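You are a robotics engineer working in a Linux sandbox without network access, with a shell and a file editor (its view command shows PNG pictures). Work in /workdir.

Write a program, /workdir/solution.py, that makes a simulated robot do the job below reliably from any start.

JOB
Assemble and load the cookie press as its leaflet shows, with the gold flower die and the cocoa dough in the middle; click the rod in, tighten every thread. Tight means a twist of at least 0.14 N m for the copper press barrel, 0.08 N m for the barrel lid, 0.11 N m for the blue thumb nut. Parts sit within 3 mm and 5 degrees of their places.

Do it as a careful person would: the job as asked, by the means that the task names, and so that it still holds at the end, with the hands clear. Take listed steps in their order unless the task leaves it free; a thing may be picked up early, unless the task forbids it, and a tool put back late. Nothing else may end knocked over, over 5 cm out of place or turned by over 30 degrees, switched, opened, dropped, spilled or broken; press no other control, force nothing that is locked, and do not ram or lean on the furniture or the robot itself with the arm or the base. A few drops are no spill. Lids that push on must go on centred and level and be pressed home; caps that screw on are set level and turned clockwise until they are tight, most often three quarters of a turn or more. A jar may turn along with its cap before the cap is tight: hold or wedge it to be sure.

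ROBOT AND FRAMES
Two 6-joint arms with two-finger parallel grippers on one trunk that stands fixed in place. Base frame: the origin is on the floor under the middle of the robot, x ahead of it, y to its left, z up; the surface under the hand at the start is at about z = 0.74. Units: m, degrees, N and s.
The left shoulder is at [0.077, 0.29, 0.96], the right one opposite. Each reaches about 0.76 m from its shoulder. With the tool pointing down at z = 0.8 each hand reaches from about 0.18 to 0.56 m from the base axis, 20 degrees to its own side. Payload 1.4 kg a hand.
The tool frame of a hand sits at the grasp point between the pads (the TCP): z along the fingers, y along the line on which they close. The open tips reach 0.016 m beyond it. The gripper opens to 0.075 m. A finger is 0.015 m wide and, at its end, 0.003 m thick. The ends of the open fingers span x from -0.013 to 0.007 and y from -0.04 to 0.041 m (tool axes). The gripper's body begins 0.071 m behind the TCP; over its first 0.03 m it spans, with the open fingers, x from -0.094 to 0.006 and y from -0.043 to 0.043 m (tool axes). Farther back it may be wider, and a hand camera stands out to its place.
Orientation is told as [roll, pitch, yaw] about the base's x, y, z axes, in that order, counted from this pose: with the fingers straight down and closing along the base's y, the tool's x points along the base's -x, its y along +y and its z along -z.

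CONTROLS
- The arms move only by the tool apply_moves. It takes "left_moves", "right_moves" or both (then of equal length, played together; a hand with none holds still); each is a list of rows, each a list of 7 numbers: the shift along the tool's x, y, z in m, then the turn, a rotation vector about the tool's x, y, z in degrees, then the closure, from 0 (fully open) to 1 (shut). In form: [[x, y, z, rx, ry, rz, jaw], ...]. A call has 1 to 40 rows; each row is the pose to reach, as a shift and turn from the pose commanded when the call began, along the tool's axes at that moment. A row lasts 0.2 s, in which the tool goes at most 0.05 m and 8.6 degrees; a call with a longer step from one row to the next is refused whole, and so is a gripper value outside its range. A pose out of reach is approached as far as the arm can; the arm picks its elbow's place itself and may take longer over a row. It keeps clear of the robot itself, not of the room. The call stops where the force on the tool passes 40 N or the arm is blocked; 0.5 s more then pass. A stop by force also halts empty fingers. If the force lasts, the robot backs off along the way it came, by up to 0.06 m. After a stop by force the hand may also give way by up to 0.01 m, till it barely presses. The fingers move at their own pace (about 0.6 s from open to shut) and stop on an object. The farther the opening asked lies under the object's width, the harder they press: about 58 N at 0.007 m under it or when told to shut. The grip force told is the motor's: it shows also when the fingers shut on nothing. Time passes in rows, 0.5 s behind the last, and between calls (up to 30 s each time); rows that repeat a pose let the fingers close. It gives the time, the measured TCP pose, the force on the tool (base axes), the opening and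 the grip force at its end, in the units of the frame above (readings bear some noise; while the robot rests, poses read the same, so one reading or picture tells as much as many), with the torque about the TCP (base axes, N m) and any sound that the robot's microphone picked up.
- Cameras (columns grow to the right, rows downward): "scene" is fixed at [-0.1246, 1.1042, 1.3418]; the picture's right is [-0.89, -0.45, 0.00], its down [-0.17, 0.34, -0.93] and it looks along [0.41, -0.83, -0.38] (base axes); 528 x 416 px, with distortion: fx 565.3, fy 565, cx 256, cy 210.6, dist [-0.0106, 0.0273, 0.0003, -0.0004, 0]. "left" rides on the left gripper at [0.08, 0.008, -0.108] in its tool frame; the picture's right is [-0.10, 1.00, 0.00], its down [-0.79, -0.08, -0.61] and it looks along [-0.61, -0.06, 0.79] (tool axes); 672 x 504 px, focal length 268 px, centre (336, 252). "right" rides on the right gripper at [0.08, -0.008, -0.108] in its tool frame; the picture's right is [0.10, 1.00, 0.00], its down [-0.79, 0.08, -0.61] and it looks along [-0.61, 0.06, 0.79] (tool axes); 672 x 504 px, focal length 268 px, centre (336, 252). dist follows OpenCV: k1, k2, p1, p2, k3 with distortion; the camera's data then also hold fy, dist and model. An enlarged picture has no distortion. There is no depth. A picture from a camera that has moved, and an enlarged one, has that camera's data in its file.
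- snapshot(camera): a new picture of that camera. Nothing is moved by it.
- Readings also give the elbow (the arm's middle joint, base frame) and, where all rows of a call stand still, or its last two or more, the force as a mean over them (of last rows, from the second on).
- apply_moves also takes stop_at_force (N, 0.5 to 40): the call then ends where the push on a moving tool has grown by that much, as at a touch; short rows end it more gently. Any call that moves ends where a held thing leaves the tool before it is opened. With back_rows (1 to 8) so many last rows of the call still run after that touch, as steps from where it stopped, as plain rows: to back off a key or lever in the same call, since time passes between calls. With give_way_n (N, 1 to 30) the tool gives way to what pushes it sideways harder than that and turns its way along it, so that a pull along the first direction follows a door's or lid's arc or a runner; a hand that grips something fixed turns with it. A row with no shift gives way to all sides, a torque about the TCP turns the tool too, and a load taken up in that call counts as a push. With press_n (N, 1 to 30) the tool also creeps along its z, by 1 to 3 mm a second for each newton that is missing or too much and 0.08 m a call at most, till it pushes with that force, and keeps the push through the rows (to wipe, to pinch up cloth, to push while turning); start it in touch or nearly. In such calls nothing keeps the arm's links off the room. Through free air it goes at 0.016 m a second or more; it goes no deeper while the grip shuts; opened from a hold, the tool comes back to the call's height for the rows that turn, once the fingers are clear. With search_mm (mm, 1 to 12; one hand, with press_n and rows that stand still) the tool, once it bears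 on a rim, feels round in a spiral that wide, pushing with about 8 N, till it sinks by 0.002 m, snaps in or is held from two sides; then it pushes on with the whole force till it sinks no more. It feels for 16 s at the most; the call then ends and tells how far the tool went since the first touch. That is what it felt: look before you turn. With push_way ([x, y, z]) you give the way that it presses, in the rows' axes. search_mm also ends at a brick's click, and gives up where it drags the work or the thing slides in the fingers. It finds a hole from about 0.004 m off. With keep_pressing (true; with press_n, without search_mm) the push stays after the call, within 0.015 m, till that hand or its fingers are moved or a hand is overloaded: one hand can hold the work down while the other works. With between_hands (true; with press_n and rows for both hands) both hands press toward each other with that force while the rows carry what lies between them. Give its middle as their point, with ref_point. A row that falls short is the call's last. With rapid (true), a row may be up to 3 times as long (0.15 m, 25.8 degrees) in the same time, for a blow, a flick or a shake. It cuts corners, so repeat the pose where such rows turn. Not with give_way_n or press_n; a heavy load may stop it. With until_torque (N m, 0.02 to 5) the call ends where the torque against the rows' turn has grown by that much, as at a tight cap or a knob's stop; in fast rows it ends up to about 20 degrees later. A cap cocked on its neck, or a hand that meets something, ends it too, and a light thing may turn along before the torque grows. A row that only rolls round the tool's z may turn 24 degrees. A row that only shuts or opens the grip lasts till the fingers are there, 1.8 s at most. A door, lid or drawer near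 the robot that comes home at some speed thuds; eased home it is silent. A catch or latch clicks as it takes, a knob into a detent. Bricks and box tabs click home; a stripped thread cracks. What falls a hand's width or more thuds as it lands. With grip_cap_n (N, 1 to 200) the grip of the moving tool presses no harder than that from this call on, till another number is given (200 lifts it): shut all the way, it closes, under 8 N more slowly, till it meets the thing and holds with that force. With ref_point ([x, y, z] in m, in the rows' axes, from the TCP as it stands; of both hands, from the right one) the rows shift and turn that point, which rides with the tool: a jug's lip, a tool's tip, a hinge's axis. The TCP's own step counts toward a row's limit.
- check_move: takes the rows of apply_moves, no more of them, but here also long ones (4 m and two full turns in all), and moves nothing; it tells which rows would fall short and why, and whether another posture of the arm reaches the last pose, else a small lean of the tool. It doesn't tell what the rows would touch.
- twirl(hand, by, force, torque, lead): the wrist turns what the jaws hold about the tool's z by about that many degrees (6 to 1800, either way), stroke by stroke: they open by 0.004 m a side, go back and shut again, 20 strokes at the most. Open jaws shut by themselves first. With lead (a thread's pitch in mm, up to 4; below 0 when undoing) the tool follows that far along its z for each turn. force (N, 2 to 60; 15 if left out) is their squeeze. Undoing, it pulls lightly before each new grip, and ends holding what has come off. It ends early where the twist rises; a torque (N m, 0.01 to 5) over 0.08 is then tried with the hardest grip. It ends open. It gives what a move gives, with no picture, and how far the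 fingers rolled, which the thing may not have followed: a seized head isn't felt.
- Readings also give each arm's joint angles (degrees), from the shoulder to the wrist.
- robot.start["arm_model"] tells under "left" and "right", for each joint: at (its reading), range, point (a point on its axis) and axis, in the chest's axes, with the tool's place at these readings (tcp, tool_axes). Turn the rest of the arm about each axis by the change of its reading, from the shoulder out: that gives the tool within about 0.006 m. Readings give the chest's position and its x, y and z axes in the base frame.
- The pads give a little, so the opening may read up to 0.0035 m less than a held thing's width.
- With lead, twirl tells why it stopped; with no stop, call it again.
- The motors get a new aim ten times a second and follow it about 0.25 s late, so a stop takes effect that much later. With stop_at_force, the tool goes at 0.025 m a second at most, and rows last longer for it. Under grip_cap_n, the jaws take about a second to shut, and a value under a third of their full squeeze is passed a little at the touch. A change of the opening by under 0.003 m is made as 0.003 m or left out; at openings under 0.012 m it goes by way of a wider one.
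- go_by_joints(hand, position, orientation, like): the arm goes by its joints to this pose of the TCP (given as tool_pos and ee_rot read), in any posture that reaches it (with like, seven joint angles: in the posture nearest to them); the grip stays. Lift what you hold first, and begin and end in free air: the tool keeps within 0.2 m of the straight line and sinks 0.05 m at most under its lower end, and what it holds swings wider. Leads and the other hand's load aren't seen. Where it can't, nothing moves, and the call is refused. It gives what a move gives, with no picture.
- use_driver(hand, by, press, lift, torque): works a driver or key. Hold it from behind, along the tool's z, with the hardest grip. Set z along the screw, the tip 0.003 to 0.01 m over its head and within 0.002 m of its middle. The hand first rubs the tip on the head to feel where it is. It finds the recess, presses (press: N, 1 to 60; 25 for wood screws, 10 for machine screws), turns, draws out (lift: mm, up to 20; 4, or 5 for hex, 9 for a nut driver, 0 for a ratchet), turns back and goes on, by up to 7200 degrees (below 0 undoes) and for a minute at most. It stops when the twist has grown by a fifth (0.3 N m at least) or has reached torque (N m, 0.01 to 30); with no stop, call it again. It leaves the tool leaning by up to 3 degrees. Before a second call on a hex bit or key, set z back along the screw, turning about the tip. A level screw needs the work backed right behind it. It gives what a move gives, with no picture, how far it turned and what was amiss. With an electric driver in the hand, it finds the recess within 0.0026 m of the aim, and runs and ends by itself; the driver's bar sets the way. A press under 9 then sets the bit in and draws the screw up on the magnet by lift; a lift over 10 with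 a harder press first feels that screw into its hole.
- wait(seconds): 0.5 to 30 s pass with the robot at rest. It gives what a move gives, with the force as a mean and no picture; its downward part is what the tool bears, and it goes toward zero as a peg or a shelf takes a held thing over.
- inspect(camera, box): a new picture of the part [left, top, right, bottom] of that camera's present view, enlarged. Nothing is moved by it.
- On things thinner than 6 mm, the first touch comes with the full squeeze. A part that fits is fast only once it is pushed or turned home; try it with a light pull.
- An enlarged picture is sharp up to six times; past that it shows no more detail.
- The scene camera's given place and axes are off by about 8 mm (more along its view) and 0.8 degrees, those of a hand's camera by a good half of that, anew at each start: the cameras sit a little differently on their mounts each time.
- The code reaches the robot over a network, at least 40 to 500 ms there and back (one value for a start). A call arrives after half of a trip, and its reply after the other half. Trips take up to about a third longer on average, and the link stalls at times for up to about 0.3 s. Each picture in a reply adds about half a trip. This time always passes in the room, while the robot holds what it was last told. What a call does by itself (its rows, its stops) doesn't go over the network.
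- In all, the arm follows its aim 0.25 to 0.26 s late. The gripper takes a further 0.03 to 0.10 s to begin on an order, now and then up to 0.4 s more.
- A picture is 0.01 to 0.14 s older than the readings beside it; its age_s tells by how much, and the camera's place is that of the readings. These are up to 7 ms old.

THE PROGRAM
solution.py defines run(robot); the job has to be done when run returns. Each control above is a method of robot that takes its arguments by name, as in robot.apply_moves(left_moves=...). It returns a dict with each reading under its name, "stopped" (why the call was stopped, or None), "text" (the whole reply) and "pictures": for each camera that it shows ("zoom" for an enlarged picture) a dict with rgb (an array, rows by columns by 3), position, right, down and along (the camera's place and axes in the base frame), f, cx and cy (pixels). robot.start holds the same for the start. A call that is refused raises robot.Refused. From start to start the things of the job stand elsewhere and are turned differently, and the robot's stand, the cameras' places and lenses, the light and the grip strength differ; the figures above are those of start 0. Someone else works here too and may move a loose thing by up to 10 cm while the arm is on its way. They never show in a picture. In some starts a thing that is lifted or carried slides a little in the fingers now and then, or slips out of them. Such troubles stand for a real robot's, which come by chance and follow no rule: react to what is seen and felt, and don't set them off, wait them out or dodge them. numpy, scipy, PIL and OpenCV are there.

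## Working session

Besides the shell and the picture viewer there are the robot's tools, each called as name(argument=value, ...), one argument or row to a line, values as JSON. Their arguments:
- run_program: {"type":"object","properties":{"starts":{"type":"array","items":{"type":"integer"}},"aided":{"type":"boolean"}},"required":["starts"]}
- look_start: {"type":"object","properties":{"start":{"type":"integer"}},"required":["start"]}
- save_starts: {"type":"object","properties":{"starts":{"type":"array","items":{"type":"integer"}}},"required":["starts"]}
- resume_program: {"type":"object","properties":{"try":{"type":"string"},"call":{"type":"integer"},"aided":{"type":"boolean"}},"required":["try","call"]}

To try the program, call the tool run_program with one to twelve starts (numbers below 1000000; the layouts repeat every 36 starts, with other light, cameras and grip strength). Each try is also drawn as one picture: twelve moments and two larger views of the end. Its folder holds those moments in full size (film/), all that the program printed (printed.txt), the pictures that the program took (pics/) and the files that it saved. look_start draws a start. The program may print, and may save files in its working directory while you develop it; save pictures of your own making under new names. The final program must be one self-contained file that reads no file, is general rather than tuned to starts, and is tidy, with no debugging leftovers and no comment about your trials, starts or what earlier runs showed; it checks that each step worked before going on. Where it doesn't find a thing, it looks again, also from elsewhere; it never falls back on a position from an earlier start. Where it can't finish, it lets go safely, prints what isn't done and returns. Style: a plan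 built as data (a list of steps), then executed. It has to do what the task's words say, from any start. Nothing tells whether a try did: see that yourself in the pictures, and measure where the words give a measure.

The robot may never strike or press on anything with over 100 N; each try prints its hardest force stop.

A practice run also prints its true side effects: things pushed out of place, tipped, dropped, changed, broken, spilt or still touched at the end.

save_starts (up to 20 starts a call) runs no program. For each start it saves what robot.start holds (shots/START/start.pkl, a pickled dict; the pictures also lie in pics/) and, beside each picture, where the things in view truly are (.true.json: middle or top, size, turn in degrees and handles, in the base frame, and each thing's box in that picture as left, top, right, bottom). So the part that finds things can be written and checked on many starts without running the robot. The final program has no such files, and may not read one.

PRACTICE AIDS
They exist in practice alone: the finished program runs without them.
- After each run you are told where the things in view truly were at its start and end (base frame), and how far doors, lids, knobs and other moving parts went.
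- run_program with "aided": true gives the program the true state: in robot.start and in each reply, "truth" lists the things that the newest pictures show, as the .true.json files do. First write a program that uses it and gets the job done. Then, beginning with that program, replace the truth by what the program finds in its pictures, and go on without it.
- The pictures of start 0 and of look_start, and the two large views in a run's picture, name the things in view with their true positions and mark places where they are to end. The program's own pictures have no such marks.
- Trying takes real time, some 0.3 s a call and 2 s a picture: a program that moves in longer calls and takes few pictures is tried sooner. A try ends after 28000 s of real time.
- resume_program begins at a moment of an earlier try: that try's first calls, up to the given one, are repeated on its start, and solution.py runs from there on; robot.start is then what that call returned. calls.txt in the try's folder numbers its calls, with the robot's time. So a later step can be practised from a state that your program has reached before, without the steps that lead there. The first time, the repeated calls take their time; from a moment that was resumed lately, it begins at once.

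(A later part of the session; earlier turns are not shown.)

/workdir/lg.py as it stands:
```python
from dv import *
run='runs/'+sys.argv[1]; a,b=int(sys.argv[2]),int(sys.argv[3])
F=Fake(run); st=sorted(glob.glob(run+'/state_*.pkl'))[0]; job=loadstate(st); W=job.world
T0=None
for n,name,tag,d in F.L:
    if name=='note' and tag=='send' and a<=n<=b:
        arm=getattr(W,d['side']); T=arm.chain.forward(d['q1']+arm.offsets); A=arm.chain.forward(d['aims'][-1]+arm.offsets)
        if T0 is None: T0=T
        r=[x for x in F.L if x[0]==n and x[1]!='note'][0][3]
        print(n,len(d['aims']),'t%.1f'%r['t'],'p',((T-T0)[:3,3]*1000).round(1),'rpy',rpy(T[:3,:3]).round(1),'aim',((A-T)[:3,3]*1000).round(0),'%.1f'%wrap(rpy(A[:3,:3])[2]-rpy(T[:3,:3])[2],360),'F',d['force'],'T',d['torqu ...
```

```bash
cd /workdir && cat src/edges.py src/shapes.py
```

```text
class Picture:
    """One picture with its pinhole data. Points are given in the camera's frame."""

    def __init__(self, data):
        self.rgb = np.asarray(data["rgb"])[..., :3]
        self.f, self.centre = data["f"], np.array([data["cx"], data["cy"]]) - 0.5
        self.size = np.array(self.rgb.shape[1::-1])
        self.zoom = self.f / 267.6
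        self.maps = {}

    @functools.lru_cache(maxsize=2)
    def smooth(self):
        return cv2.GaussianBlur(self.rgb.astype(np.float32), (0, 0), 0.8)

    @functools.lru_cache(maxsize=2)
    def edge_ways(self):
        """Each pixel's edge as a vector at twice its angle, near 1 long where it stands out from the grain."""
        gx, gy = (cv2.Sobel(self.smooth(), cv2.CV_32F, dx, 1 - dx, scale=1 / 8) for dx in (1, 0))
        xx, yy, xy = (cv2.transform(a * b, np.ones((1, 3))) for a, b in ((gx, gx), (gy, gy), (gx, gy)))
        self.grain = max(math.sqrt(np.median((xx + yy)[::3, ::3])), 0.9)
        return np.dstack([xx - yy, 2 * xy]) / (xx + yy + (3 * self.grain + 1.5) ** 2)[..., None]

    def project(self, points):
        return self.f * points[..., :2] / np.maximum(points[..., 2:], 1e-3) + self.centre

    def rays(self, pixels):
        flat = (np.asarray(pixels, float) - self.centre) / self.f
        return np.concatenate([flat, np.ones(flat.shape[:-1] + (1,))], -1)

    def shows(self, pixels, margin=3):
        return np.all((pixels >= margin) & (pixels < self.size - margin - 1), -1)

    def hides(self, pixels):
        """Which pixels show the camera's own hand."""
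        mask = np.zeros(self.rgb.shape[:2], np.uint8)
        for shape, T in self.hand:
            cv2.fillConvexPoly(mask, cv2.convexHull(np.int32(self.project(apply(T, shape.corners)))), 1)
        return self.sample(cv2.dilate(mask, np.ones((9, 9), np.uint8)), pixels) > 0

    def sample(self, image, pixels):
        pixels = pixels.astype(np.float32)
        return cv2.remap(image, pixels[..., 0], pixels[..., 1], cv2.INTER_LINEAR, borderMode=cv2.BORDER_REPLICATE)

    def contrast(self, pixels, normals, reach):
        """Strength of the colour change along each normal, in half-pixel steps out to +-reach."""
        steps = np.arange(-2 * reach - 2, 2 * reach + 3) / 2
        colour = self.sample(self.smooth(), pixels[:, None] + steps[None, :, None] * normals[:, None])
        return steps[2:-2], np.linalg.norm(colour[:, 4:] - colour[:, :-4], axis=-1) / 2


class Turned:
    """A solid of revolution about z. The section runs anticlockwise in (r, z), in mm.

    rings and walls name the corners and the sides of the section that show as edges; soft rings show in outline only."""

    def __init__(self, section, rings, walls, soft=()):
        self.section = np.array(section, float) / 1000
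        self.rings, self.walls, self.soft = list(rings) + list(soft), walls, soft
        self.radius, self.height = self.section.max(0)
        hull = spatial.ConvexHull(np.vstack([self.section, self.section * [-1, 1]]))
        self.faces = hull.equations[hull.equations[:, 0] > -1e-9]
        self.corners = np.array([(r * math.cos(a), r * math.sin(a), z) for r, z in hull.points[hull.vertices] if r > 0
                                 for a in np.arange(10) * math.pi / 5])

    def distance(self, points):
        flat = np.stack([np.hypot(points[..., 0], points[..., 1]), points[..., 2]], -1)
        return (flat @ self.faces[:, :2].T + self.faces[:, 2]).max(-1)

    def outline(self, eye, spacing):
        points, tangents, groups = [], [], []
        for i in self.rings:
            r, z = self.section[i]
            count = max(16, int(2 * math.pi * r / spacing))
            a = np.arange(count) * 2 * math.pi / count
            if i in self.soft:
                out = eye[0] * np.cos(a) + eye[1] * np.sin(a) - r
                facing = [dz * out - dr * (eye[2] - z) for dr, dz in np.diff(self.section[i - 1:i + 2], axis=0)]
                a = a[facing[0] * facing[1] < 0]
            points.append(np.stack([r * np.cos(a), r * np.sin(a), np.full(len(a), z)], 1))
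            tangents.append(np.stack([-np.sin(a), np.cos(a), np.zeros(len(a))], 1))
            groups.append(np.full(len(a), i))
        for i in self.walls:
            (r0, z0), (r1, z1) = self.section[i], self.section[i + 1]
            cosine = (r0 + (r1 - r0) / (z1 - z0) * (eye[2] - z0)) / max(np.hypot(eye[0], eye[1]), 1e-6)
            if abs(cosine) < 1:
                count = max(2, int(math.hypot(r1 - r0, z1 - z0) / spacing))
                for a in math.atan2(eye[1], eye[0]) + np.array([1, -1]) * math.acos(cosine):
                    p0, p1 = (np.array([r * math.cos(a), r * math.sin(a), z]) for r, z in ((r0, z0), (r1, z1)))
                    points.append(p0 + (np.arange(count)[:, None] + 0.5) / count * (p1 - p0))
                    tangents.append(np.tile(unit(p1 - p0), (count, 1)))
                    groups.append(np.full(count, 100 + i))
        return np.concatenate(points), np.concatenate(tangents), np.concatenate(groups)

    def hides(self, points, eye):
        """Which points the solid hides from the eye."""
        way = unit(eye - points)
        far = np.linalg.norm(eye - points, axis=1)
        a0 = np.sum(way[:, :2] ** 2, 1)
        b0 = np.sum(way[:, :2] * points[:, :2], 1)
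        c0 = np.sum(points[:, :2] ** 2, 1)
        hidden = np.zeros(len(points), bool)
        with np.errstate(all="ignore"):
            for (r0, z0), (r1, z1) in zip(self.section, np.roll(self.section, -1, 0)):
                if abs(z1 - z0) < 1e-6:
                    t = (z0 - points[:, 2]) / way[:, 2]
                    r = np.sqrt(a0 * t * t + 2 * b0 * t + c0)
                    hidden |= (t > 6e-4) & (t < far) & (r > min(r0, r1)) & (r < max(r0, r1))
                    continue
                slope = (r1 - r0) / (z1 - z0)
                r, dr = r0 + slope * (points[:, 2] - z0), slope * way[:, 2]
                a, b, c = a0 - dr * dr, b0 - r * dr, c0 - r * r
                root = np.sqrt(b * b - a * c)
                for t in ((-b - root) / a, (-b + root) / a):
                    z = points[:, 2] + t * way[:, 2]
                    hidden |= (t > 6e-4) & (t < far) & (z > min(z0, z1)) & (z < max(z0, z1))
        return hidden


class Block:
    """The convex hull of some corners, with the straight lines on it that show as edges, in mm."""

    def __init__(self, corners, lines=()):
        self.corners = np.array(corners, float) / 1000
        self.faces = np.unique(spatial.ConvexHull(self.corners).equations.round(9), axis=0)
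        self.lines = np.array(lines, float).reshape(-1, 2, 3) / 1000
        self.radius = np.linalg.norm(self.corners[:, :2], axis=1).max()
        self.height = self.corners[:, 2].max()

    def distance(self, points):
        return (points @ self.faces[:, :3].T + self.faces[:, 3]).max(-1)

    def outline(self, eye, spacing):
        points, tangents = [np.zeros((0, 3))], [np.zeros((0, 3))]
        for a, b in self.lines:
            count = max(1, int(np.linalg.norm(b - a) / spacing))
            points.append(a + (np.arange(count)[:, None] + 0.5) / count * (b - a))
            tangents.append(np.tile(unit(b - a), (count, 1)))
        points = np.concatenate(points)
        return points, np.concatenate(tangents), np.zeros(len(points), int)

    def hides(self, points, eye):
        with np.errstate(all="ignore"):
            rate = unit(eye - points) @ self.faces[:, :3].T
            t = -(points @ self.faces[:, :3].T + self.faces[:, 3]) / rate
        enter = np.where(rate < 0, t, 0).max(1)
        leave = np.where(rate > 0, t, np.inf).min(1)
        return (leave > np.maximum(enter, 0) + 6e-4) & (enter < np.linalg.norm(eye - points, axis=1))


def prism(plan, bottom, top, marks=(), uprights=False, floor=True):
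    """An upright block over a convex plan; marks are further outlines on its top."""
    loops = [np.c_[loop, np.full(len(loop), z)] for loop, z in [(plan, bottom), (plan, top)] + [(m, top) for m in marks]]
    lines = [pair for loop in loops[0 if floor else 1:] for pair in zip(loop, np.roll(loop, -1, 0))]
    return Block(np.vstack(loops[:2]), lines + (list(zip(loops[0], loops[1])) if uprights else []))


def visible_edges(picture, solids, covers=(), spacing=5.0):
    """Edge points of (shape, pose) pairs that the picture shows: (owner, point, tangent, group)."""
    found = []
    for k, (shape, T) in enumerate(solids):
        points, tangents, groups = shape.outline(inv(T)[:3, 3], spacing * max(T[2, 3], 0.03) / picture.f)
        seen = apply(T, points)
        keep = np.flatnonzero(picture.shows(picture.project(seen)) & (seen[:, 2] > 0.02))
        for other, place in list(solids) + list(covers):
            back = inv(place)
            keep = keep[~other.hides(apply(back, seen[keep]), back[:3, 3])]
        found.append((np.full(len(keep), k), points[keep], tangents[keep], groups[keep]))
    return [np.concatenate(column) for column in zip(*found)]


def edge_pixels(picture, poses, owner, points, tangents):
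    """Where edge points fall in the picture, and their normals there."""
    T = np.asarray(poses)[owner]
    seen = np.einsum("nij,nj->ni", T[:, :3, :3], points) + T[:, :3, 3]
    pixels = picture.project(seen)
    along = picture.project(seen + 1e-4 * np.einsum("nij,nj->ni", T[:, :3, :3], tangents)) - pixels
    return pixels, unit(np.stack([along[:, 1], -along[:, 0] + 1e-12], 1))


def nearest_edges(picture, pixels, normals, reach):
    """Offset of the likeliest edge along each normal, and how sure it is (0 to 1)."""
    steps, strength = picture.contrast(pixels, normals, reach + 1)
    left, middle, right = strength[:, :-2], strength[:, 1:-1], strength[:, 2:]
    peak = (middle >= left) & (middle > right)
    merit = np.where(peak, middle / (middle + 12) * np.exp(-0.5 * (steps[1:-1] / (0.7 * reach)) ** 2), 0)
    best = merit.argmax(1)
    rows = np.arange(len(best))
    l, m, r = left[rows, best], middle[rows, best], right[rows, best]
    offset = steps[1:-1][best] + 0.25 * (l - r) / np.minimum(l - 2 * m + r, -1e-6)
    sure = np.clip((m - 1.6 * picture.grain) / (2 * picture.grain + 3), 0, 1) * (merit[rows, best] > 0)
    offset = np.where(sure > 0, offset, 0)
    return offset, sure * picture.shows(pixels + offset[:, None] * normals)


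class Fit:
    """A pose found in a picture. support is the share of the expected edges that are there."""

    def __init__(self, T, support, seen, doubt):
        self.T, self.support, self.seen, self.doubt = T, support, seen, doubt
        self.merit = support - 0.006 * doubt


def likely_shifts(picture, solids, covers, frame, spread, count):
    """Shifts (in the frame's axes) at which the outline of the solids matches the picture best."""
    poses = [T for _, T in solids]
    owner, points, tangents, _ = visible_edges(picture, solids, covers, 3.0)
    if len(owner) < 12:
        return []
    few = np.linspace(0, len(owner) - 1, min(len(owner), 140)).astype(int)
    owner, points, tangents = owner[few], points[few], tangents[few]
    pixels, normals = edge_pixels(picture, poses, owner, points, tangents)
    ways = np.stack([normals[:, 0] ** 2 - normals[:, 1] ** 2, 2 * normals[:, 0] * normals[:, 1]], 1)
    seen = np.einsum("nij,nj->ni", np.array(poses)[owner, :3, :3], points) + np.array(poses)[owner, :3, 3]
    motion = np.stack([picture.project(seen + 1e-4 * axis * s) - pixels for axis, s in zip(frame[:3, :3].T, spread)], -1) / 1e-4
    rates, axes = np.linalg.eigh(np.einsum("nik,nil->kl", motion, motion) / len(motion))
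    rates = np.sqrt(np.maximum(rates, 1e-9))
    step = max(1.5, 3 * rates.max() / 16)
    grid = [np.linspace(-3, 3, 2 * n + 1) if n else np.zeros(1) for n in np.rint(3 * rates / step).astype(int)]
    tries = np.stack(np.meshgrid(*grid, indexing="ij"), -1).reshape(-1, 3)
    tries = tries[np.sum(tries ** 2, 1) <= 9.5]
    shifts = tries @ axes.T * spread
    field = cv2.GaussianBlur(picture.edge_ways(), (0, 0), 0.55 * step) * max(1.0, step / 3)
    at = picture.project(seen + (shifts @ frame[:3, :3].T)[:, None])
    score = np.einsum("tnk,nk->t", picture.sample(field, at), ways) / len(ways) - 0.005 * np.sum(tries ** 2, 1)
    best = []
    while len(best) < count and score.max() > -1:
        k = score.argmax()
        best.append((shifts[k], step))
        score[np.linalg.norm((tries - tries[k]) * rates, axis=1) < 2.5 * step] = -2
    return best


def locate(picture, body, guess, frame, spread, covers=(), count=3):
    """Fit a rigid body, a list of (shape, pose), to the picture's edges.

    guess is its likely pose; spread gives how far it may be off along and about the axes of frame."""
    spread = np.asarray(spread, float)

    def placed(x):
        T = frame @ pose(x[:3], rot(x[3:])) @ inv(frame) @ guess
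        return T, [(shape, T @ at) for shape, at in body]

    fits = []
    for shift, step in likely_shifts(picture, placed(np.zeros(6))[1], covers, frame, spread[:3], count):
        x = np.r_[shift, np.zeros(3)]
        reaches = [int(r) for r in np.rint(np.geomspace(max(2 * step, 2 + picture.zoom), 2, 7))] + [2, 2]
        for k, reach in enumerate(reaches):
            T, solids = placed(x)
            poses = [at for _, at in solids]
            if k in (0, 4):
                owner, points, tangents, _ = visible_edges(picture, solids, covers, 3.0)
            if len(owner) < 12:
                break
            pixels, normals = edge_pixels(picture, poses, owner, points, tangents)
            offset, sure = nearest_edges(picture, pixels, normals, reach)
            weight = sure / (1 + (offset / (0.3 * reach)) ** 2)
            seen = np.einsum("nij,nj->ni", np.array(poses)[owner, :3, :3], points) + np.array(poses)[owner, :3, 3]
            pull = np.c_[normals, -np.sum(normals * seen[:, :2], 1) / seen[:, 2]] * picture.f / seen[:, 2:]
            J = np.hstack([pull @ frame[:3, :3], np.cross(seen - apply(frame, x[:3]), pull) @ frame[:3, :3]])
            noise = (0.2 * reach) ** 2 + (6e-5 * picture.f / seen[:, 2].mean()) ** 2
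            weight = weight / noise * min(0.5, 60 / len(weight))
            H = J.T @ (weight[:, None] * J) + np.diag(spread ** -2)
            x = x + np.linalg.solve(H, J.T @ (weight * offset) - x / spread ** 2)
        else:
            near = math.hypot(0.85, 1.8e-4 * picture.f / seen[:, 2].mean())
            support = np.mean(sure * np.exp(-0.5 * (offset / near) ** 2))
            fits.append(Fit(placed(x)[0], support, 3.0 * len(owner) * seen[:, 2].mean() / picture.f, np.sum((x / spread) ** 2)))
    return max(fits, key=lambda fit: fit.merit, default=None)


def rounded(length, width, radius):
    a = np.radians([0, 30, 60, 90])
    corner = np.array([length, width]) / 2 - radius + radius * np.stack([np.cos(a), np.sin(a)], 1)
    half = np.vstack([corner, corner[::-1] * [-1, 1]])
    return np.vstack([half, -half])


def rectangle(length, width):
    return np.array([(1, 1), (-1, 1), (-1, -1), (1, -1)]) * [length / 2, width / 2]


FOOT = Turned([(39, 0), (40, 0), (40, 3), (28.5, 15.6), (28.5, 32), (27.5, 33), (25.7, 33), (24.5, 31.5), (24.5, 17),
               (20, 17), (20, 13), (25, 13)], [1, 2, 5, 6, 9, 10], [2, 3])
DIE = Turned([(0, 0), (22.5, 0), (23.5, 1), (23.5, 6.8), (20.3, 6.8), (20.3, 1.9), (0, 1.9)], [2, 3, 4, 5], [2])
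BARREL = Turned([(22, 0), (23.2, 0), (23.7, 0.9), (23.7, 9), (24, 9.2), (24, 97.5), (26.5, 100), (24, 101), (24, 111.3),
                 (23.3, 112), (22, 112)], [0, 2, 6, 7, 9, 10], [4, 7])
DOUGH = Turned([(0, 0), (18, 0), (19.5, 1.6), (19.5, 25.2), (18.3, 28.6), (10, 29.7), (0, 30)], [], [2], soft=[1, 2, 3, 4])
PISTON = Turned([(0, 0), (19.5, 0), (20.5, 1.4), (20.5, 10), (19.5, 11), (9, 11), (9, 26), (6.35, 26), (5.3, 25), (5.3, 11),
                 (0, 11)], [2, 3, 4, 6, 7, 8], [2, 5])
SHAFT = Turned([(0, 0), (5, 0), (5, 71.9), (0, 71.9)], [1, 2], [1])
SQUARE = prism(rectangle(7.07, 7.07), 72, 82, uprights=True, floor=False)
STUD = Turned([(0, 82.1), (2.85, 82.1), (2.85, 84.5), (2.85, 92.5), (2, 94), (0, 94)], [4], [2, 3])
LID = Turned([(25, 0), (27, 0), (28.2, 1.5), (28.2, 12.8), (26.7, 15.4), (10.9, 15.4), (9.9, 22.3), (6.5, 22.3), (5.6, 21.3),
              (5.6, 12), (25, 12)], [4, 5, 6, 7, 8], [2], soft=[1, 2, 3])
HANDLE = prism(rounded(88, 20, 8), 0, 12, [rectangle(9, 9)])
NUT = Turned([(0, 0), (11.5, 0), (12.6, 1.5), (12.6, 12.7), (11.5, 14.7), (6, 16.8), (0, 17)], [], [2], soft=[1, 2, 3, 4, 5])
PLATE = Turned([(0, 0), (62, 0), (83, 8), (83, 11), (76, 11), (60, 3.7), (0, 3.7)], [3], [])
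ROD_HOLDER = prism(rectangle(56, 56), 0, 32, uprights=True)
DIE_HOLDER = prism(rectangle(236, 60), 0, 12, uprights=True)
SHELF = prism(rectangle(320, 920), 800, 850)
```

```bash
cd /workdir && cat exp/dev.py exp/full.py tr.sh fm.py; ./tr.sh 073_start28 360 430 1
```

```text
import pickle, time, base64, zlib, os
np.set_printoptions(precision=2, suppress=True, linewidth=200)
class Logged:
    def __init__(self, robot):
        self._r = robot; self.Refused = robot.Refused; self.start = robot.start
        self._f = open('log.pkl', 'wb'); self.n = 0; self.t = 0; self.truth = robot.start.get('truth')
        self._put('start', {}, robot.start)
    def _put(self, name, kw, r):
        r = dict(r); r['pictures'] = {k: {a: b for a, b in v.items() if a != 'rgb'} for k, v in (r.get('pictures') or {}).items()}
        pickle.dump((self.n, name, kw, r), self._f); self._f.flush()
    def note(self, tag, data):
        pickle.dump((self.n, 'note', tag, data), self._f); self._f.flush()
    def __getattr__(self, name):
        f = getattr(self._r, name)
        def call(**kw):
            t0 = time.time(); r = f(**kw); r['real'] = time.time() - t0; self.n += 1; self.t = r.get('t', self.t); self._put(name, kw, r); [say('  HEARD', l) for l in r['text'].splitlines() if 'heard' in l]; r['stopped'] and say('  STOPPED', r['stopped']); self.truth = r.get('truth', self.truth); return r
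        return call
def say(*a):
    with open('trace.txt', 'a') as f: _print('[%d]' % LOG.n, *a, file=f)
_print = print
def print(*a): say('!!', *a); _print('[%d]' % LOG.n, *a)
NAMES = {'cookie press foot': 'foot', 'flower die': 'die', 'star die': 'other die', 'ribbon die': 'other die', 'honey dough round': 'honey',
         'cocoa dough round': 'cocoa', 'press piston': 'piston', 'press handle': 'handle', 'copper press barrel': 'barrel', 'piston rod': 'rod',
         'barrel lid': 'lid', 'blue thumb nut': 'nut', 'dough plate': 'plate', 'rod holder': 'rod holder', 'die holder': 'die holder'}
def true_things(truth):
    out = []; had = set()
    for t in truth:
        n = NAMES.get(t['name']); key = (t['name'], tuple(t['centre']))
        if not n or key in had: continue
        had.add(key)
        th = Thing(n); c = np.array(t['centre']); R = rot(UP * math.radians(t['yaw']))
        if n == 'barrel':
            R = R @ rot(UP * math.pi) @ rot([0, math.radians(88.5), 0]); th.T = pose([c[0], c[1], 0.7652] - 0.056 * R[:, 2], R)
        else:
            z = {'die': .76, 'other die': .76, 'honey': .7437, 'cocoa': .7437, 'rod': .748}.get(n, .74)
            th.T = pose([c[0], c[1], z], R @ rot(UP * math.pi / 2) if n == 'die holder' else R)
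        out.append(th)
    return out
def tell_truth(*names):
    LOG.snapshot(camera='scene')
    for t in LOG.truth or []:
        if NAMES.get(t['name']) in names: say('   true', NAMES[t['name']], t['centre'], 'yaw', t['yaw'], 'tilt', t.get('tilt'), t.get('foot_top_z'))
def draw(pic, solids, covers=(), img=None, col=(255, 0, 255)):
    img = pic.rgb.copy() if img is None else img
    o, P, t, g = visible_edges(pic, solids, covers, spacing=6)
    if len(o):
        for x, y in edge_pixels(pic, [T for _, T in solids], o, P, t)[0]: cv2.circle(img, (int(x * 16), int(y * 16)), 14, col, -1, cv2.LINE_AA, 4)
    return img
_find = World.find
def find(self, picture, thing, spread, *a, **kw):
    guess = kw.get('guess'); guess = self.pose_of(thing) if guess is None else guess
    fit = _find(self, picture, thing, spread, *a, **kw)
    if not hasattr(picture, 'n'): picture.n = LOG.n
    LOG.note('find', dict(n=picture.n, name=thing.name, C=picture.T, guess=guess, T=fit and fit.T, support=fit and fit.support, tool=picture.arm.tool, side=picture.arm.side, width=picture.arm.width, spread=spread))
    if fit and picture.zoom > 1.05:
        picture.drawn = draw(picture, thing.solids(inv(picture.T) @ fit.T), self.covers(picture, thing), getattr(picture, 'drawn', None), (0, 255, 0) if thing.grip is not None else (255, 0, 255))
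        cv2.imwrite('fit_%03d.jpg' % picture.n, picture.drawn[..., ::-1])
        if VERBOSE: say('  find', thing.name, 'sup %.2f seen %.0f' % (fit.support, fit.seen * 1000), 'shift', (thing.middle(fit.T) - thing.middle(guess)) * 1000, 'turn', np.degrees(rotvec(fit.T[:3, :3] @ guess[:3, :3].T)))
    return fit
World.find = find
VERBOSE = True
class Saver(pickle.Pickler):
    def persistent_id(self, o):
        if isinstance(o, Logged): return ('robot',)
        if isinstance(o, (Turned, Block, Part)) :
            for k, v in globals().items():
                if v is o: return ('global', k)
            for k, v in PARTS.items():
                if v is o: return ('part', k)
        if isinstance(o, Picture): return ('none',)
        if isinstance(o, type) and globals().get(o.__name__) is o and o.__module__ == World.__module__: return ('global', o.__name__)
class Loader(pickle.Unpickler):
    def persistent_load(self, p):
        return LOG if p[0] == 'robot' else None if p[0] == 'none' else PARTS[p[1]] if p[0] == 'part' else globals()[p[1]]
def save_state(job, tag):
    with open('state_%s.pkl' % tag, 'wb') as f: Saver(f, 2).dump((LOG.n, job))
    say('== state', tag, 't %.0f real %.0f s' % (LOG.t, time.time() - T0))
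def load_state():
    import io
    n, job = Loader(io.BytesIO(zlib.decompress(base64.b64decode(STATE)))).load(); LOG.n = n
    return job
def begin(robot):
    global LOG, T0
    LOG = Logged(robot); T0 = time.time()
    return LOG
_send = Arm.send
def send(self, aims, **options):
    before = self.reading, self.aim, self.adrift
    _send(self, aims, **options)
    LOG.note('send', dict(side=self.side, q0=before[0], aim0=before[1], adrift=before[2], aims=aims, q1=self.reading, options=options, force=self.force, torque=self.torque, held=self.held and self.held.name))
Arm.send = send

def traced(cls, name, show):
    f = getattr(cls, name)
    def g(self, *a, **kw):
        r = f(self, *a, **kw)
        say(' ', name, *show(self, r, *a, **kw)); return r
    setattr(cls, name, g)
traced(Hands, 'take', lambda s, r, thing, move: (thing.name, move.arm.side, 'cost %.1f lean %.0f' % (move.cost, tilt(move.start @ move.grasp @ pose(axes=FINGERS_DOWN))), 'w %.1f f %.1f' % (move.arm.width * 1000, move.arm.squeeze),
       'grip err', (inv(thing.grip) @ inv(move.grasp))[:3, 3] * 1000, np.degrees(rotvec((inv(thing.grip) @ inv(move.grasp))[:3, :3]))))
traced(Hands, 'lower', lambda s, r, arm, start, end, step: ('from %.1f to %.1f reached %.1f' % tuple((z - TABLE) * 1000 for z in (start[2, 3], end[2, 3], s.world.pose_of(arm.held)[2, 3])), 'off', (arm.held.T - end)[:2, 3] * 1000, 'tilt %.1f' % tilt(arm.held.T), 'F', arm.force))
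traced(Hands, 'twist', lambda s, r, arm, thing, grip, angles, push, limit: (thing.name, 'asked %.0f screwed %.0f' % (angles[-1], thing.screwed), 'result', r, 'tq', arm.torque, 'F', arm.force, 'w %.1f' % (arm.width * 1000)))
traced(Hands, 'sight', lambda s, r, arm: (arm.held.name, 'shift', r * 1000, 'at', (s.world.pose_of(arm.held) - s.world.pressed[0].T)[:3, 3] * 1000))
traced(Job, 'prod', lambda s, r, die: (r,))
traced(Job, 'caught', lambda s, r, arm: (r,))
traced(Job, 'in_place', lambda s, r, thing, arm=None: (thing.name, r, (inv(s.foot.T) @ thing.T)[:3, 3] * 1000, 'tilt %.1f' % tilt(inv(s.foot.T) @ thing.T)))
traced(Planner, 'choose_site', lambda s, r: (r[0].side, s.site, [t.name for t in r[1]]))
traced(Job, 'read_square', lambda s, r, arm, rod: ('yaw %.1f' % (azimuth(rod.T[:3, 0]) % 90),))
traced(Job, 'level', lambda s, r, arm, thing: (thing.name, '%.1f' % (r * 1000), 'tilt %.1f' % tilt(thing.T)))
traced(Arm, 'flick', lambda s, r, depth, lower: ('aim z %.1f' % ((apply(s.chain.forward(s.aim + s.offsets), PALM_POINT)[2] - TABLE - 0.215) * 1000),))
def dev_run(robot, first=0, last=len(PLAN)):
    import traceback
    robot = begin(robot)
    job = load_state() if STATE else Job(robot)
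    for count, (action, name) in list(enumerate(PLAN))[first:last]:
        try:
            say('== step', count, action, name)
            job.do(action, name)
            save_state(job, '%02d' % (count + 1))
        except (Trouble, robot.Refused):
            say(traceback.format_exc())
            job.give_up()
            print('Not done from', action, name)
            return job
        except Exception:
            print(traceback.format_exc()[-900:])
            return job
    print('done t %.0f real %.0f' % (LOG.t, time.time() - T0))
    return job
def run(robot):
    dev_run(robot)
#!/bin/bash
# tr.sh run [from] [to] [f]
awk -v a=${2:-0} -v b=${3:-99999} -v f=${4:-0} '{n=substr($1,2,length($1)-2)+0} n>=a && n<=b && (f || $2!="find") && $3!="state"' runs/$1/trace.txt | sed 's/  */ /g; s/\[ /[/g; s/ \]/]/g' | cut -c1-170
import sys,glob
from PIL import Image
run=sys.argv[1]; ims=[]
for a in sys.argv[2:]:
    f=glob.glob(f'runs/{run}/fit_{int(a):03d}.jpg')+glob.glob(f'runs/{run}/pics/{int(a):03d}_*.png') if not a.startswith('p') else glob.glob(f'runs/{run}/pics/{int(a[1:]):03d}_*.png')
    ims.append(Image.open(f[0]).convert('RGB').resize((672,504)))
c=2 if len(ims)<=4 else 3; r=(len(ims)+c-1)//c; c=min(c,len(ims))
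M=Image.new('RGB',(672*c,504*r))
for k,i in enumerate(ims): M.paste(i,(k%c*672,k//c*504))
if c==3: M=M.resize((1500,int(M.height*1500/M.width)))
M.save('v/a.png')
[363] lower from 141.8 to 120.8 reached 119.3 off [-0.11 -0.13] tilt 0.2 F [0.7 -0.1 0.]
[366] find foot sup 0.86 seen 807 shift [0.49 -0.43 0.41] turn [-0.13 -0. 0.]
[367] find piston sup 0.92 seen 282 shift [-1.09 0.34 0.16] turn [0.05 0.36 -0.]
[367] in_place piston True [-1.15 -0.27 108.38] tilt 0.2
[367] == step 9 insert rod
[369] find rod sup 0.95 seen 168 shift [1.56 -2.08 2.31] turn [-0.2 0.09 -0.01]
[372] find rod sup 0.90 seen 165 shift [0.99 -0.02 -0.35] turn [-0.02 0.01 -0.07]
[377] find rod sup 0.61 seen 170 shift [-0.53 0.27 -4.78] turn [0.27 0.39 0.07]
[377] take rod left cost 5.3 lean 27 w 8.1 f 55.9 grip err [1.89 0.23 7.44] [0.12 -0.99 0.01]
[379] find rod sup 0.71 seen 132 shift [2.26 -0.57 -0.53] turn [0.91 0.05 0.17]
[380] find foot sup 0.49 seen 451 shift [-4.02 3.36 -0.07] turn [-0.17 -0.36 0.]
[381] find foot sup 0.57 seen 447 shift [-5.1 3.46 1.8] turn [-0.24 -0.27 0.]
[382] find piston sup 0.80 seen 261 shift [1.04 -0.15 0.66] turn [-0.75 -2.45 3.66]
[385] find rod sup 0.75 seen 143 shift [2.44 -0.66 -4.92] turn [0.52 -0.27 0.11]
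[385] find press sup 0.41 seen 135 shift [-0.84 -4.49 0.45] turn [0.01 0. 0.]
[385] sight rod shift [0. 0. 0.] at [19.37 -0.56 142.67]
[394] find rod sup 0.70 seen 139 shift [-0.1 0.01 0.67] turn [-0.81 -2.34 0.02]
[394] find press sup 0.09 seen 415 shift [-1.83 -0.64 -0.16] turn [0. -0. 0.]
[394] sight rod shift [0. 0. 0.] at [-0.49 0.55 139.04]
[397] find rod sup 0.78 seen 135 shift [-0.8 0.31 1.55] turn [-1. -2.33 -0.]
[397] find press sup 0.09 seen 410 shift [-2.37 -0.48 -0.29] turn [0. -0. 0.]
[397] sight rod shift [0. 0. 0.] at [-0.63 0.44 140.31]
[408] lower from 139.5 to 124.5 reached 124.6 off [2.35 0.12] tilt 0.4 F [0.3 0.2 -0.6]
[409] HEARD heard: thud
[411] find foot sup 0.89 seen 817 shift [4.46 -2.39 -0.29] turn [0.24 0.24 -0.]
[412] find rod sup 0.06 seen 194 shift [-0.33 -0.26 0.2] turn [0.3 0.05 0.]
[413] find rod sup 0.14 seen 218 shift [-8.74 -11.52 -0.45] turn [-0.14 0.07 -0.]
[415] find foot sup 0.85 seen 810 shift [-2.85 0.28 0.44] turn [0.07 0.04 -0.]
[416] find rod sup 0.22 seen 178 shift [-2.05 0.29 -0.73] turn [0.05 0.28 -0.]
[417] find rod sup 0.36 seen 193 shift [-2.25 14.51 -2.08] turn [-0.52 -1.13 0.01]
[419] find foot sup 0.85 seen 827 shift [1.17 1.28 0.87] turn [0.03 -0.08 -0.]
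[420] find rod sup 0.20 seen 192 shift [-4.64 0.04 -0.65] turn [-0.11 0.21 -0.]
[421] find rod sup 0.33 seen 185 shift [-10.3 -5.18 0.15] turn [-0.17 0.23 0.01]
[423] find foot sup 0.82 seen 690 shift [-0.86 -1.99 0.4] turn [-0.2 -0. 0.]
[424] find rod sup 0.45 seen 173 shift [5.3 2.62 -0.29] turn [-1.04 0.13 0.01]
[425] find rod sup 0.39 seen 200 shift [5.66 2.24 2.64] turn [-0.32 0.88 0.]
[425] in_place rod False [-4.89 15.83 118.7] tilt 1.5
[425] !! insert rod: the rod is not in its place
[427] find foot sup 0.86 seen 818 shift [0.6 1.93 0.93] turn [0.09 -0.03 -0.]
[428] find rod sup 0.22 seen 177 shift [-2.24 0.34 -0.87] turn [-0.07 -0.02 0.]
[429] find rod sup 0.38 seen 205 shift [-11.35 -10.11 -0.45] turn [-0.15 0.27 0.01]
```

```bash
cd /workdir && python3 fm.py 073_start28 377 379 380 382 385 397
```

```text
(no output)
```

View /workdir/v/a.png

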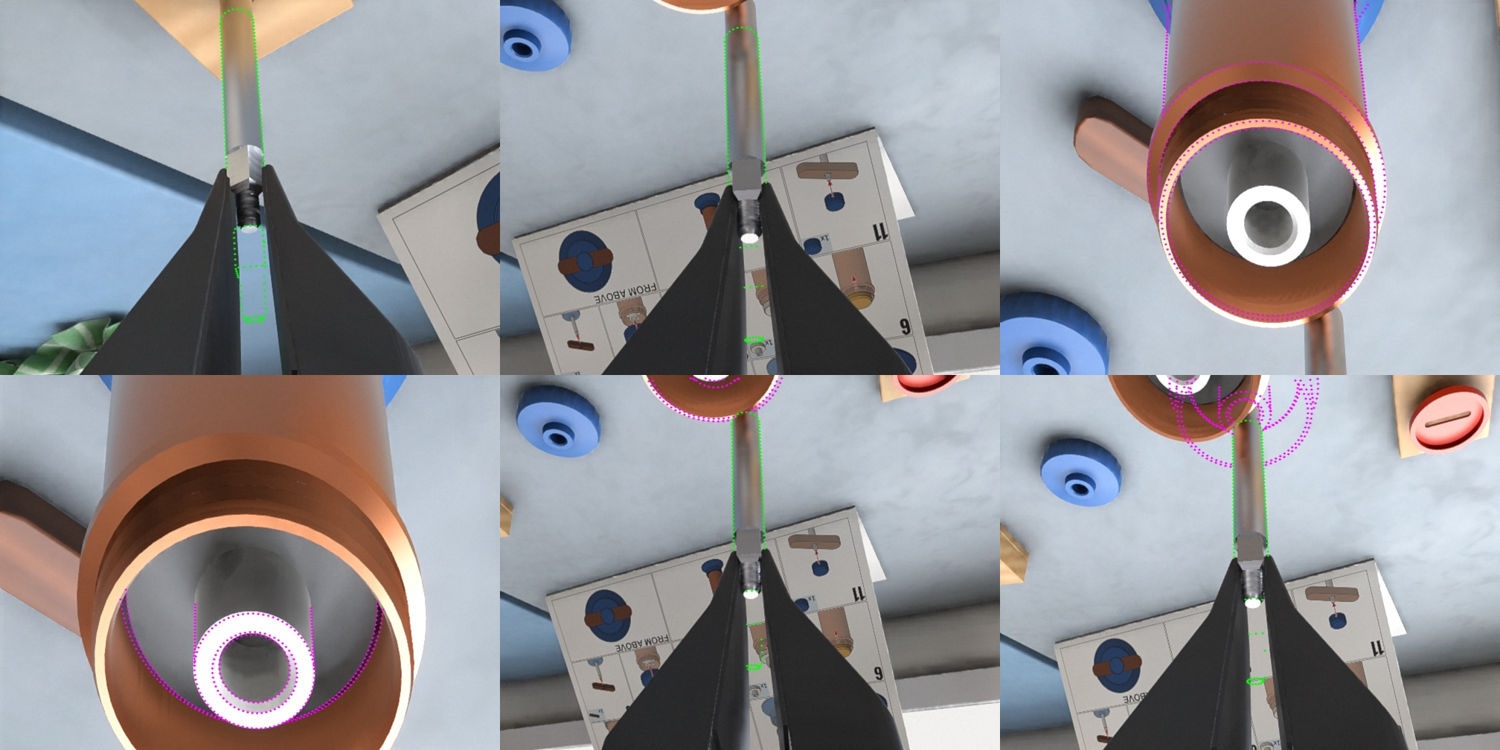

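```bash
cd /workdir && python3 lg.py 073_start28 370 397 | cut -c1-220; python3 fm.py 073_start28 369 372 377 379
```

```text
370 10 t678.9 p [0. 0. 0.] rpy [ -0.3 -27.7 -42.4] aim [ -4.   0. -11.] 0.1 F [0.  0.4 1.7] T [ 0.03 -0.01 -0.01] w25.7 
371 1 t680.1 p [-0.5  1.3 -4.3] rpy [ -0.1 -27.3 -42.5] aim [-1.  2. -8.] 0.2 F [-0.6  1.7  1.3] T [ 0.    0.08 -0.05] w25.7 
373 1 t682.1 p [-0.2  1.3 -3.9] rpy [ -0.1 -27.3 -42.4] aim [ 1. -1. -1.] 0.0 F [-2.3  2.2  0.8] T [-0.04  0.02  0.  ] w25.7 
374 1 t683.3 p [ 1.   0.6 -2.6] rpy [ -0.2 -27.6 -42.4] aim [-0.  0. -2.] 0.1 F [-1.8  0.7  0. ] T [0.   0.01 0.03] w25.7 
375 2 t684.9 p [ 1.   0.6 -2.6] rpy [ -0.2 -27.6 -42.4] aim [-0.  0. -2.] 0.1 F [-1.94  2.1   0.28] T [-0.04  0.01 -0.02] w8.7 
376 8 t687.4 p [ 0.7  2.  41.6] rpy [ -0.2 -27.  -42.3] aim [ 4. -2. 14.] -0.2 F [ 3.1 -2.8 -1.8] T [-0.04 -0.04 -0.01] w8.1 
378 20 t693.3 p [-128.5  323.2  147.3] rpy [  0.  -30.9 -15.6] aim [-9.  6. -7.] 0.4 F [ 2.6 -1.1  0.8] T [-0.05 -0.04  0.02] w5.9 
383 4 t698.3 p [-138.8  321.6  146.6] rpy [  0.2 -31.2 -15. ] aim [-16.   2. -10.] 0.7 F [ 3.5 -0.3  1.2] T [ 0.03 -0.1  -0.04] w5.9 
384 4 t700.1 p [-134.  319.  142.] rpy [ -0.4 -31.3 -14.7] aim [-25.   2. -19.] 0.5 F [1.9 0.7 2.8] T [ 0.01 -0.14 -0.07] w5.9 
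386 5 t703.0 p [-155.7  322.6  132.5] rpy [ -1.4 -27.2 -14.5] aim [-9.  1. -4.] 0.3 F [ 2.8 -1.1  1.7] T [ 0.01 -0.1   0.02] w5.9 
387 1 t704.3 p [-155.7  321.6  133.6] rpy [ -1.5 -27.5 -14.7] aim [-5. -0. -1.] 0.5 F [ 2.5 -0.6 -0.7] T [-0.04 -0.02  0.04] w5.9 
388 1 t705.6 p [-155.7  322.2  136.6] rpy [ -1.3 -28.2 -14.7] aim [-3.  1. -3.] 0.3 F [ 1.8 -0.8 -0.2] T [-0.03  0.03  0.04] w5.9 
389 1 t706.8 p [-155.   322.1  132. ] rpy [ -1.5 -27.4 -14.2] aim [-3. -0. -4.] 0.6 F [-0.9  0.  -0.7] T [ 0.04 -0.02 -0.01] w5.9 
390 1 t708.0 p [-154.3  321.9  135.2] rpy [ -1.5 -28.2 -14.6] aim [-3. -1. -0.] 0.1 F [ 3.2 -1.6  0.8] T [ 0.03 -0.02  0.01] w5.9 
391 1 t709.1 p [-153.6  321.7  135.4] rpy [ -1.5 -28.5 -14.4] aim [-2. -0. -4.] 0.7 F [-0.8 -0.1 -0.1] T [ 0.03 -0.03 -0.05] w5.9 
392 1 t710.3 p [-152.1  321.9  135.9] rpy [ -1.5 -28.9 -14.4] aim [-4. -0. -4.] 0.4 F [ 0.2 -0.2  0.3] T [0.02 0.01 0.05] w5.9 
393 1 t711.5 p [-152.8  321.3  137.9] rpy [ -1.5 -29.4 -14.5] aim [-4. -0. -2.] 0.4 F [ 0.9 -0.4 -0.8] T [ 0.04 -0.05 -0.01] w5.9 
395 4 t714.2 p [-148.9  320.1  133.1] rpy [ -1.6 -25.4 -14.5] aim [-5.  0. -2.] 0.1 F [-0.9  0.2 -1.3] T [-0.01 -0.09 -0.02] w5.9 
396 1 t715.3 p [-149.6  321.   136.6] rpy [ -1.5 -26.  -14.4] aim [-5.  1. -0.] 0.2 F [ 1.8 -0.3 -1.1] T [-0.03 -0.01  0.  ] w5.9 
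```

View /workdir/v/a.png

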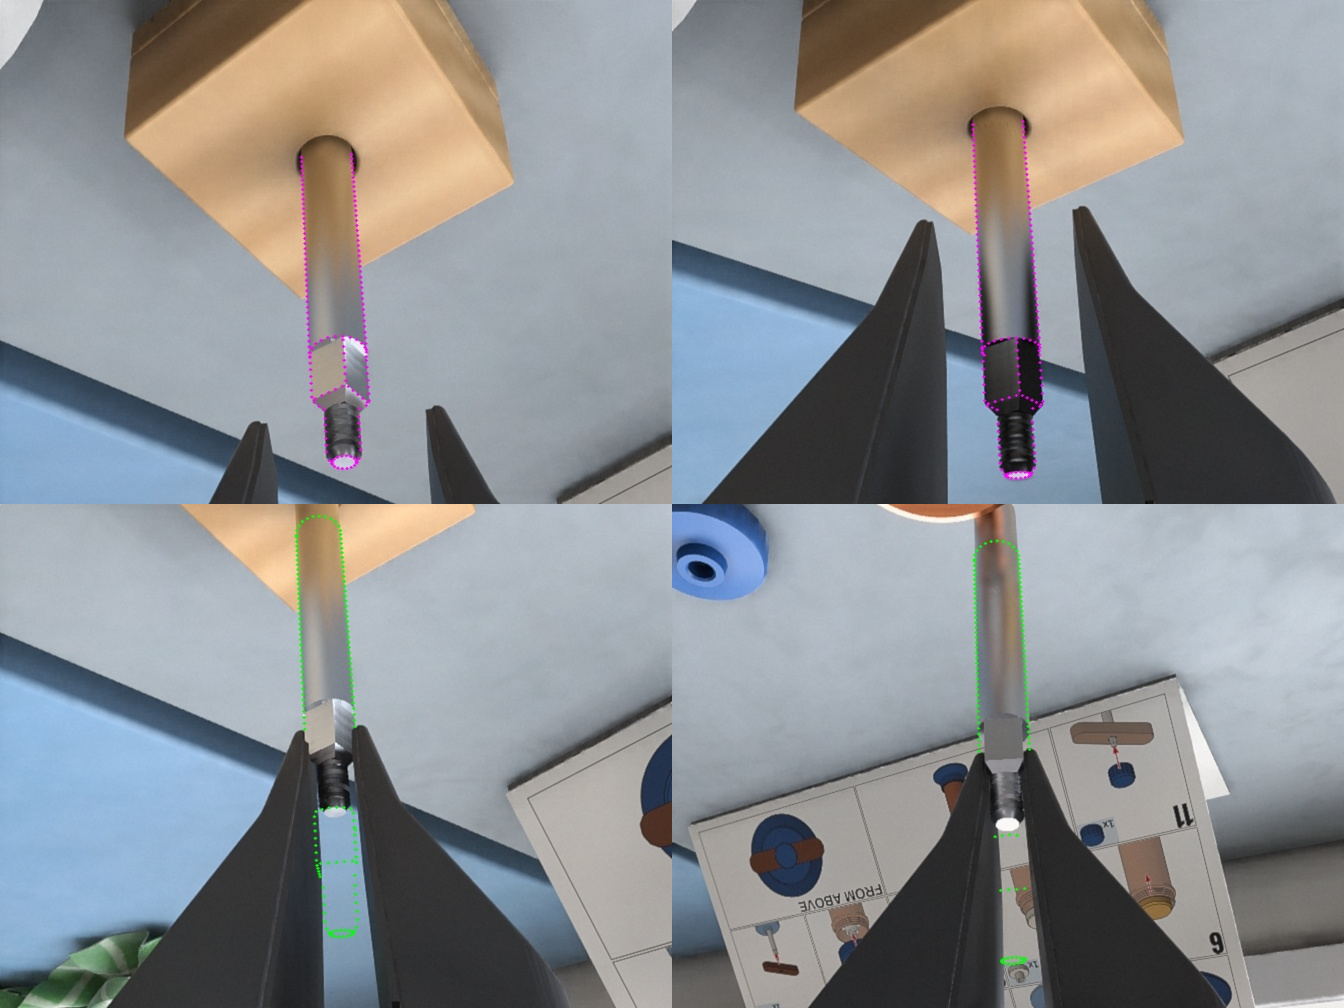

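```bash
cd /workdir && cat dv.py | head -60; ls runs | tr '\n' ' '; grep -H "thud\|crash" runs/06[7-9]*/trace.txt runs/07*/trace.txt | cut -c1-110
```

```text
import sys,json,pickle,glob,os,time
for _m in open('/workdir/src/ORDER').read().split(): exec(compile(open(f'/workdir/src/{_m}.py').read(),f'/workdir/src/{_m}.py','exec'))
_s=open('/workdir/exp/dev.py').read(); exec(_s[_s.index('NAMES ='):_s.index('def tell_truth')]); exec(_s[_s.index('def draw'):_s.index('_find =')])
from PIL import Image
np.set_printoptions(precision=2,suppress=True,linewidth=200)
def picdata(f):
    d=json.load(open(f[:-4]+'.json')); d['rgb']=np.array(Image.open(f).convert('RGB')); return d
def loadpic(f):
    d=picdata(f); p=Picture(d); p.T=camera_pose(d); p.name=f
    return p
def loadlog(run):
    L=[]; f=open(run+'/log.pkl','rb')
    while True:
        try: L.append(pickle.load(f))
        except EOFError: return L
class Fake:
    def __init__(s,run):
        s.L=loadlog(run); s.start=dict(s.L[0][3]); s.start['pictures']={h:picdata(f'{run}/pics/000_{h}.png') for h in ('left','right')}
def savemont(imgs,out='v/a.png',cols=3,scale=1):
    if scale!=1: imgs=[cv2.resize(i,None,fx=scale,fy=scale,interpolation=cv2.INTER_AREA) for i in imgs]
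    h=max(i.shape[0] for i in imgs); w=max(i.shape[1] for i in imgs); rows=(len(imgs)+cols-1)//cols
    M=np.zeros((h*rows,w*cols,3),np.uint8)
    for k,i in enumerate(imgs): M[(k//cols)*h:(k//cols)*h+i.shape[0],(k%cols)*w:(k%cols)*w+i.shape[1]]=i
    Image.fromarray(M).save(out)
class Loader(pickle.Unpickler):
    def persistent_load(self, p):
        return None if p[0] in('robot','none') else PARTS[p[1]] if p[0] == 'part' else globals()[p[1]]
def loadstate(f): return Loader(open(f,'rb')).load()[1]
def picfiles(run,L):
    fs=sorted([f for f in glob.glob(run+'/pics/*.png') if not os.path.basename(f).startswith('000')],key=lambda f:int(os.path.basename(f).split('_')[0]))
    return dict(zip([x[0] for x in L if x[1] in('inspect','snapshot')],fs))
003_start0 004_start0 005_start0 005_start36 006_start0 007_start0 008_start0 009_start0 010_start0 011_start0 012_start0 013_start0 014_start0 015_start0 016_start0 017_start0 018_start0 019_start0 020_start0 021_start0 022_start0 023_start0 024_start0 025_start0 026_start0 027_start0 028_start0 029_start0 030_start0 031_start0 032_start0 033_start0 034_start0 035_start0 036_start0 037_start0 038_start0 039_start0 040_start0 041_start0 042_start0 043_start0 044_start0 045_start0 046_start0 047_start0 048_start0 049_start0 050_start0 051_start0 052_start0 053_start0 054_start0 055_start0 056_start0 057_start0 058_start0 059_start1 059_start10 059_start11 059_start12 059_start2 059_start3 059_start4 059_start5 059_start6 059_start7 059_start8 059_start9 060_start0 060_start2 060_start4 061_start2 062_start2 063_start2 064_start2 065_start2 066_start2 067_start1 067_start2 067_start3 067_start4 067_start5 067_start6 068_start5 069_start5 070_start10 070_start11 070_start12 070_start13 070_start14 070_start15 070_start16 070_start17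 070_start18 070_start7 070_start8 070_start9 071_start10 071_start11 071_start12 071_start13 071_start14 071_start15 071_start8 071_start9 072_start11 072_start14 072_start16 072_start17 072_start18 072_start19 072_start20 072_start21 072_start22 073_start23 073_start24 073_start25 073_start26 073_start27 073_start28 073_start29 073_start30 runs/067_start1/trace.txt:[281]   HEARD heard: thud
runs/067_start2/trace.txt:[265]   HEARD heard: thud
runs/067_start3/trace.txt:[243]   HEARD heard: thud
runs/067_start4/trace.txt:[242]   HEARD heard: thud
runs/067_start5/trace.txt:[281]   HEARD heard: thud
runs/067_start6/trace.txt:[226]   HEARD heard: thud
runs/070_start7/trace.txt:[241]   HEARD heard: thud
runs/071_start11/trace.txt:[227]   HEARD heard: thud
runs/071_start11/trace.txt:[395]   HEARD heard: snap, crash
runs/071_start11/trace.txt:[866]   HEARD heard: thud, thud
runs/071_start12/trace.txt:[237]   HEARD heard: thud
runs/071_start13/trace.txt:[227]   HEARD heard: thud
runs/071_start14/trace.txt:[252]   HEARD heard: thud
runs/071_start14/trace.txt:[321]   HEARD heard: crash
runs/071_start15/trace.txt:[223]   HEARD heard: thud
runs/071_start8/trace.txt:[281]   HEARD heard: thud
runs/071_start9/trace.txt:[278]   HEARD heard: thud
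runs/072_start11/trace.txt:[229]   HEARD heard: thud
runs/072_start16/trace.txt:[225]   HEARD heard: thud
runs/072_start17/trace.txt:[256]   HEARD heard: thud
runs/072_start18/trace.txt:[324]   HEARD heard: thud
runs/072_start19/trace.txt:[254]   HEARD heard: thud
runs/072_start21/trace.txt:[291]   HEARD heard: thud
runs/072_start22/trace.txt:[267]   HEARD heard: thud
runs/073_start24/trace.txt:[258]   HEARD heard: thud
runs/073_start25/trace.txt:[266]   HEARD heard: thud
runs/073_start26/trace.txt:[327]   HEARD heard: thud
runs/073_start27/trace.txt:[284]   HEARD heard: thud
runs/073_start28/trace.txt:[251]   HEARD heard: thud
runs/073_start28/trace.txt:[409]   HEARD heard: thud
runs/073_start29/trace.txt:[279]   HEARD heard: thud
runs/073_start30/trace.txt:[243]   HEARD heard: thud
```

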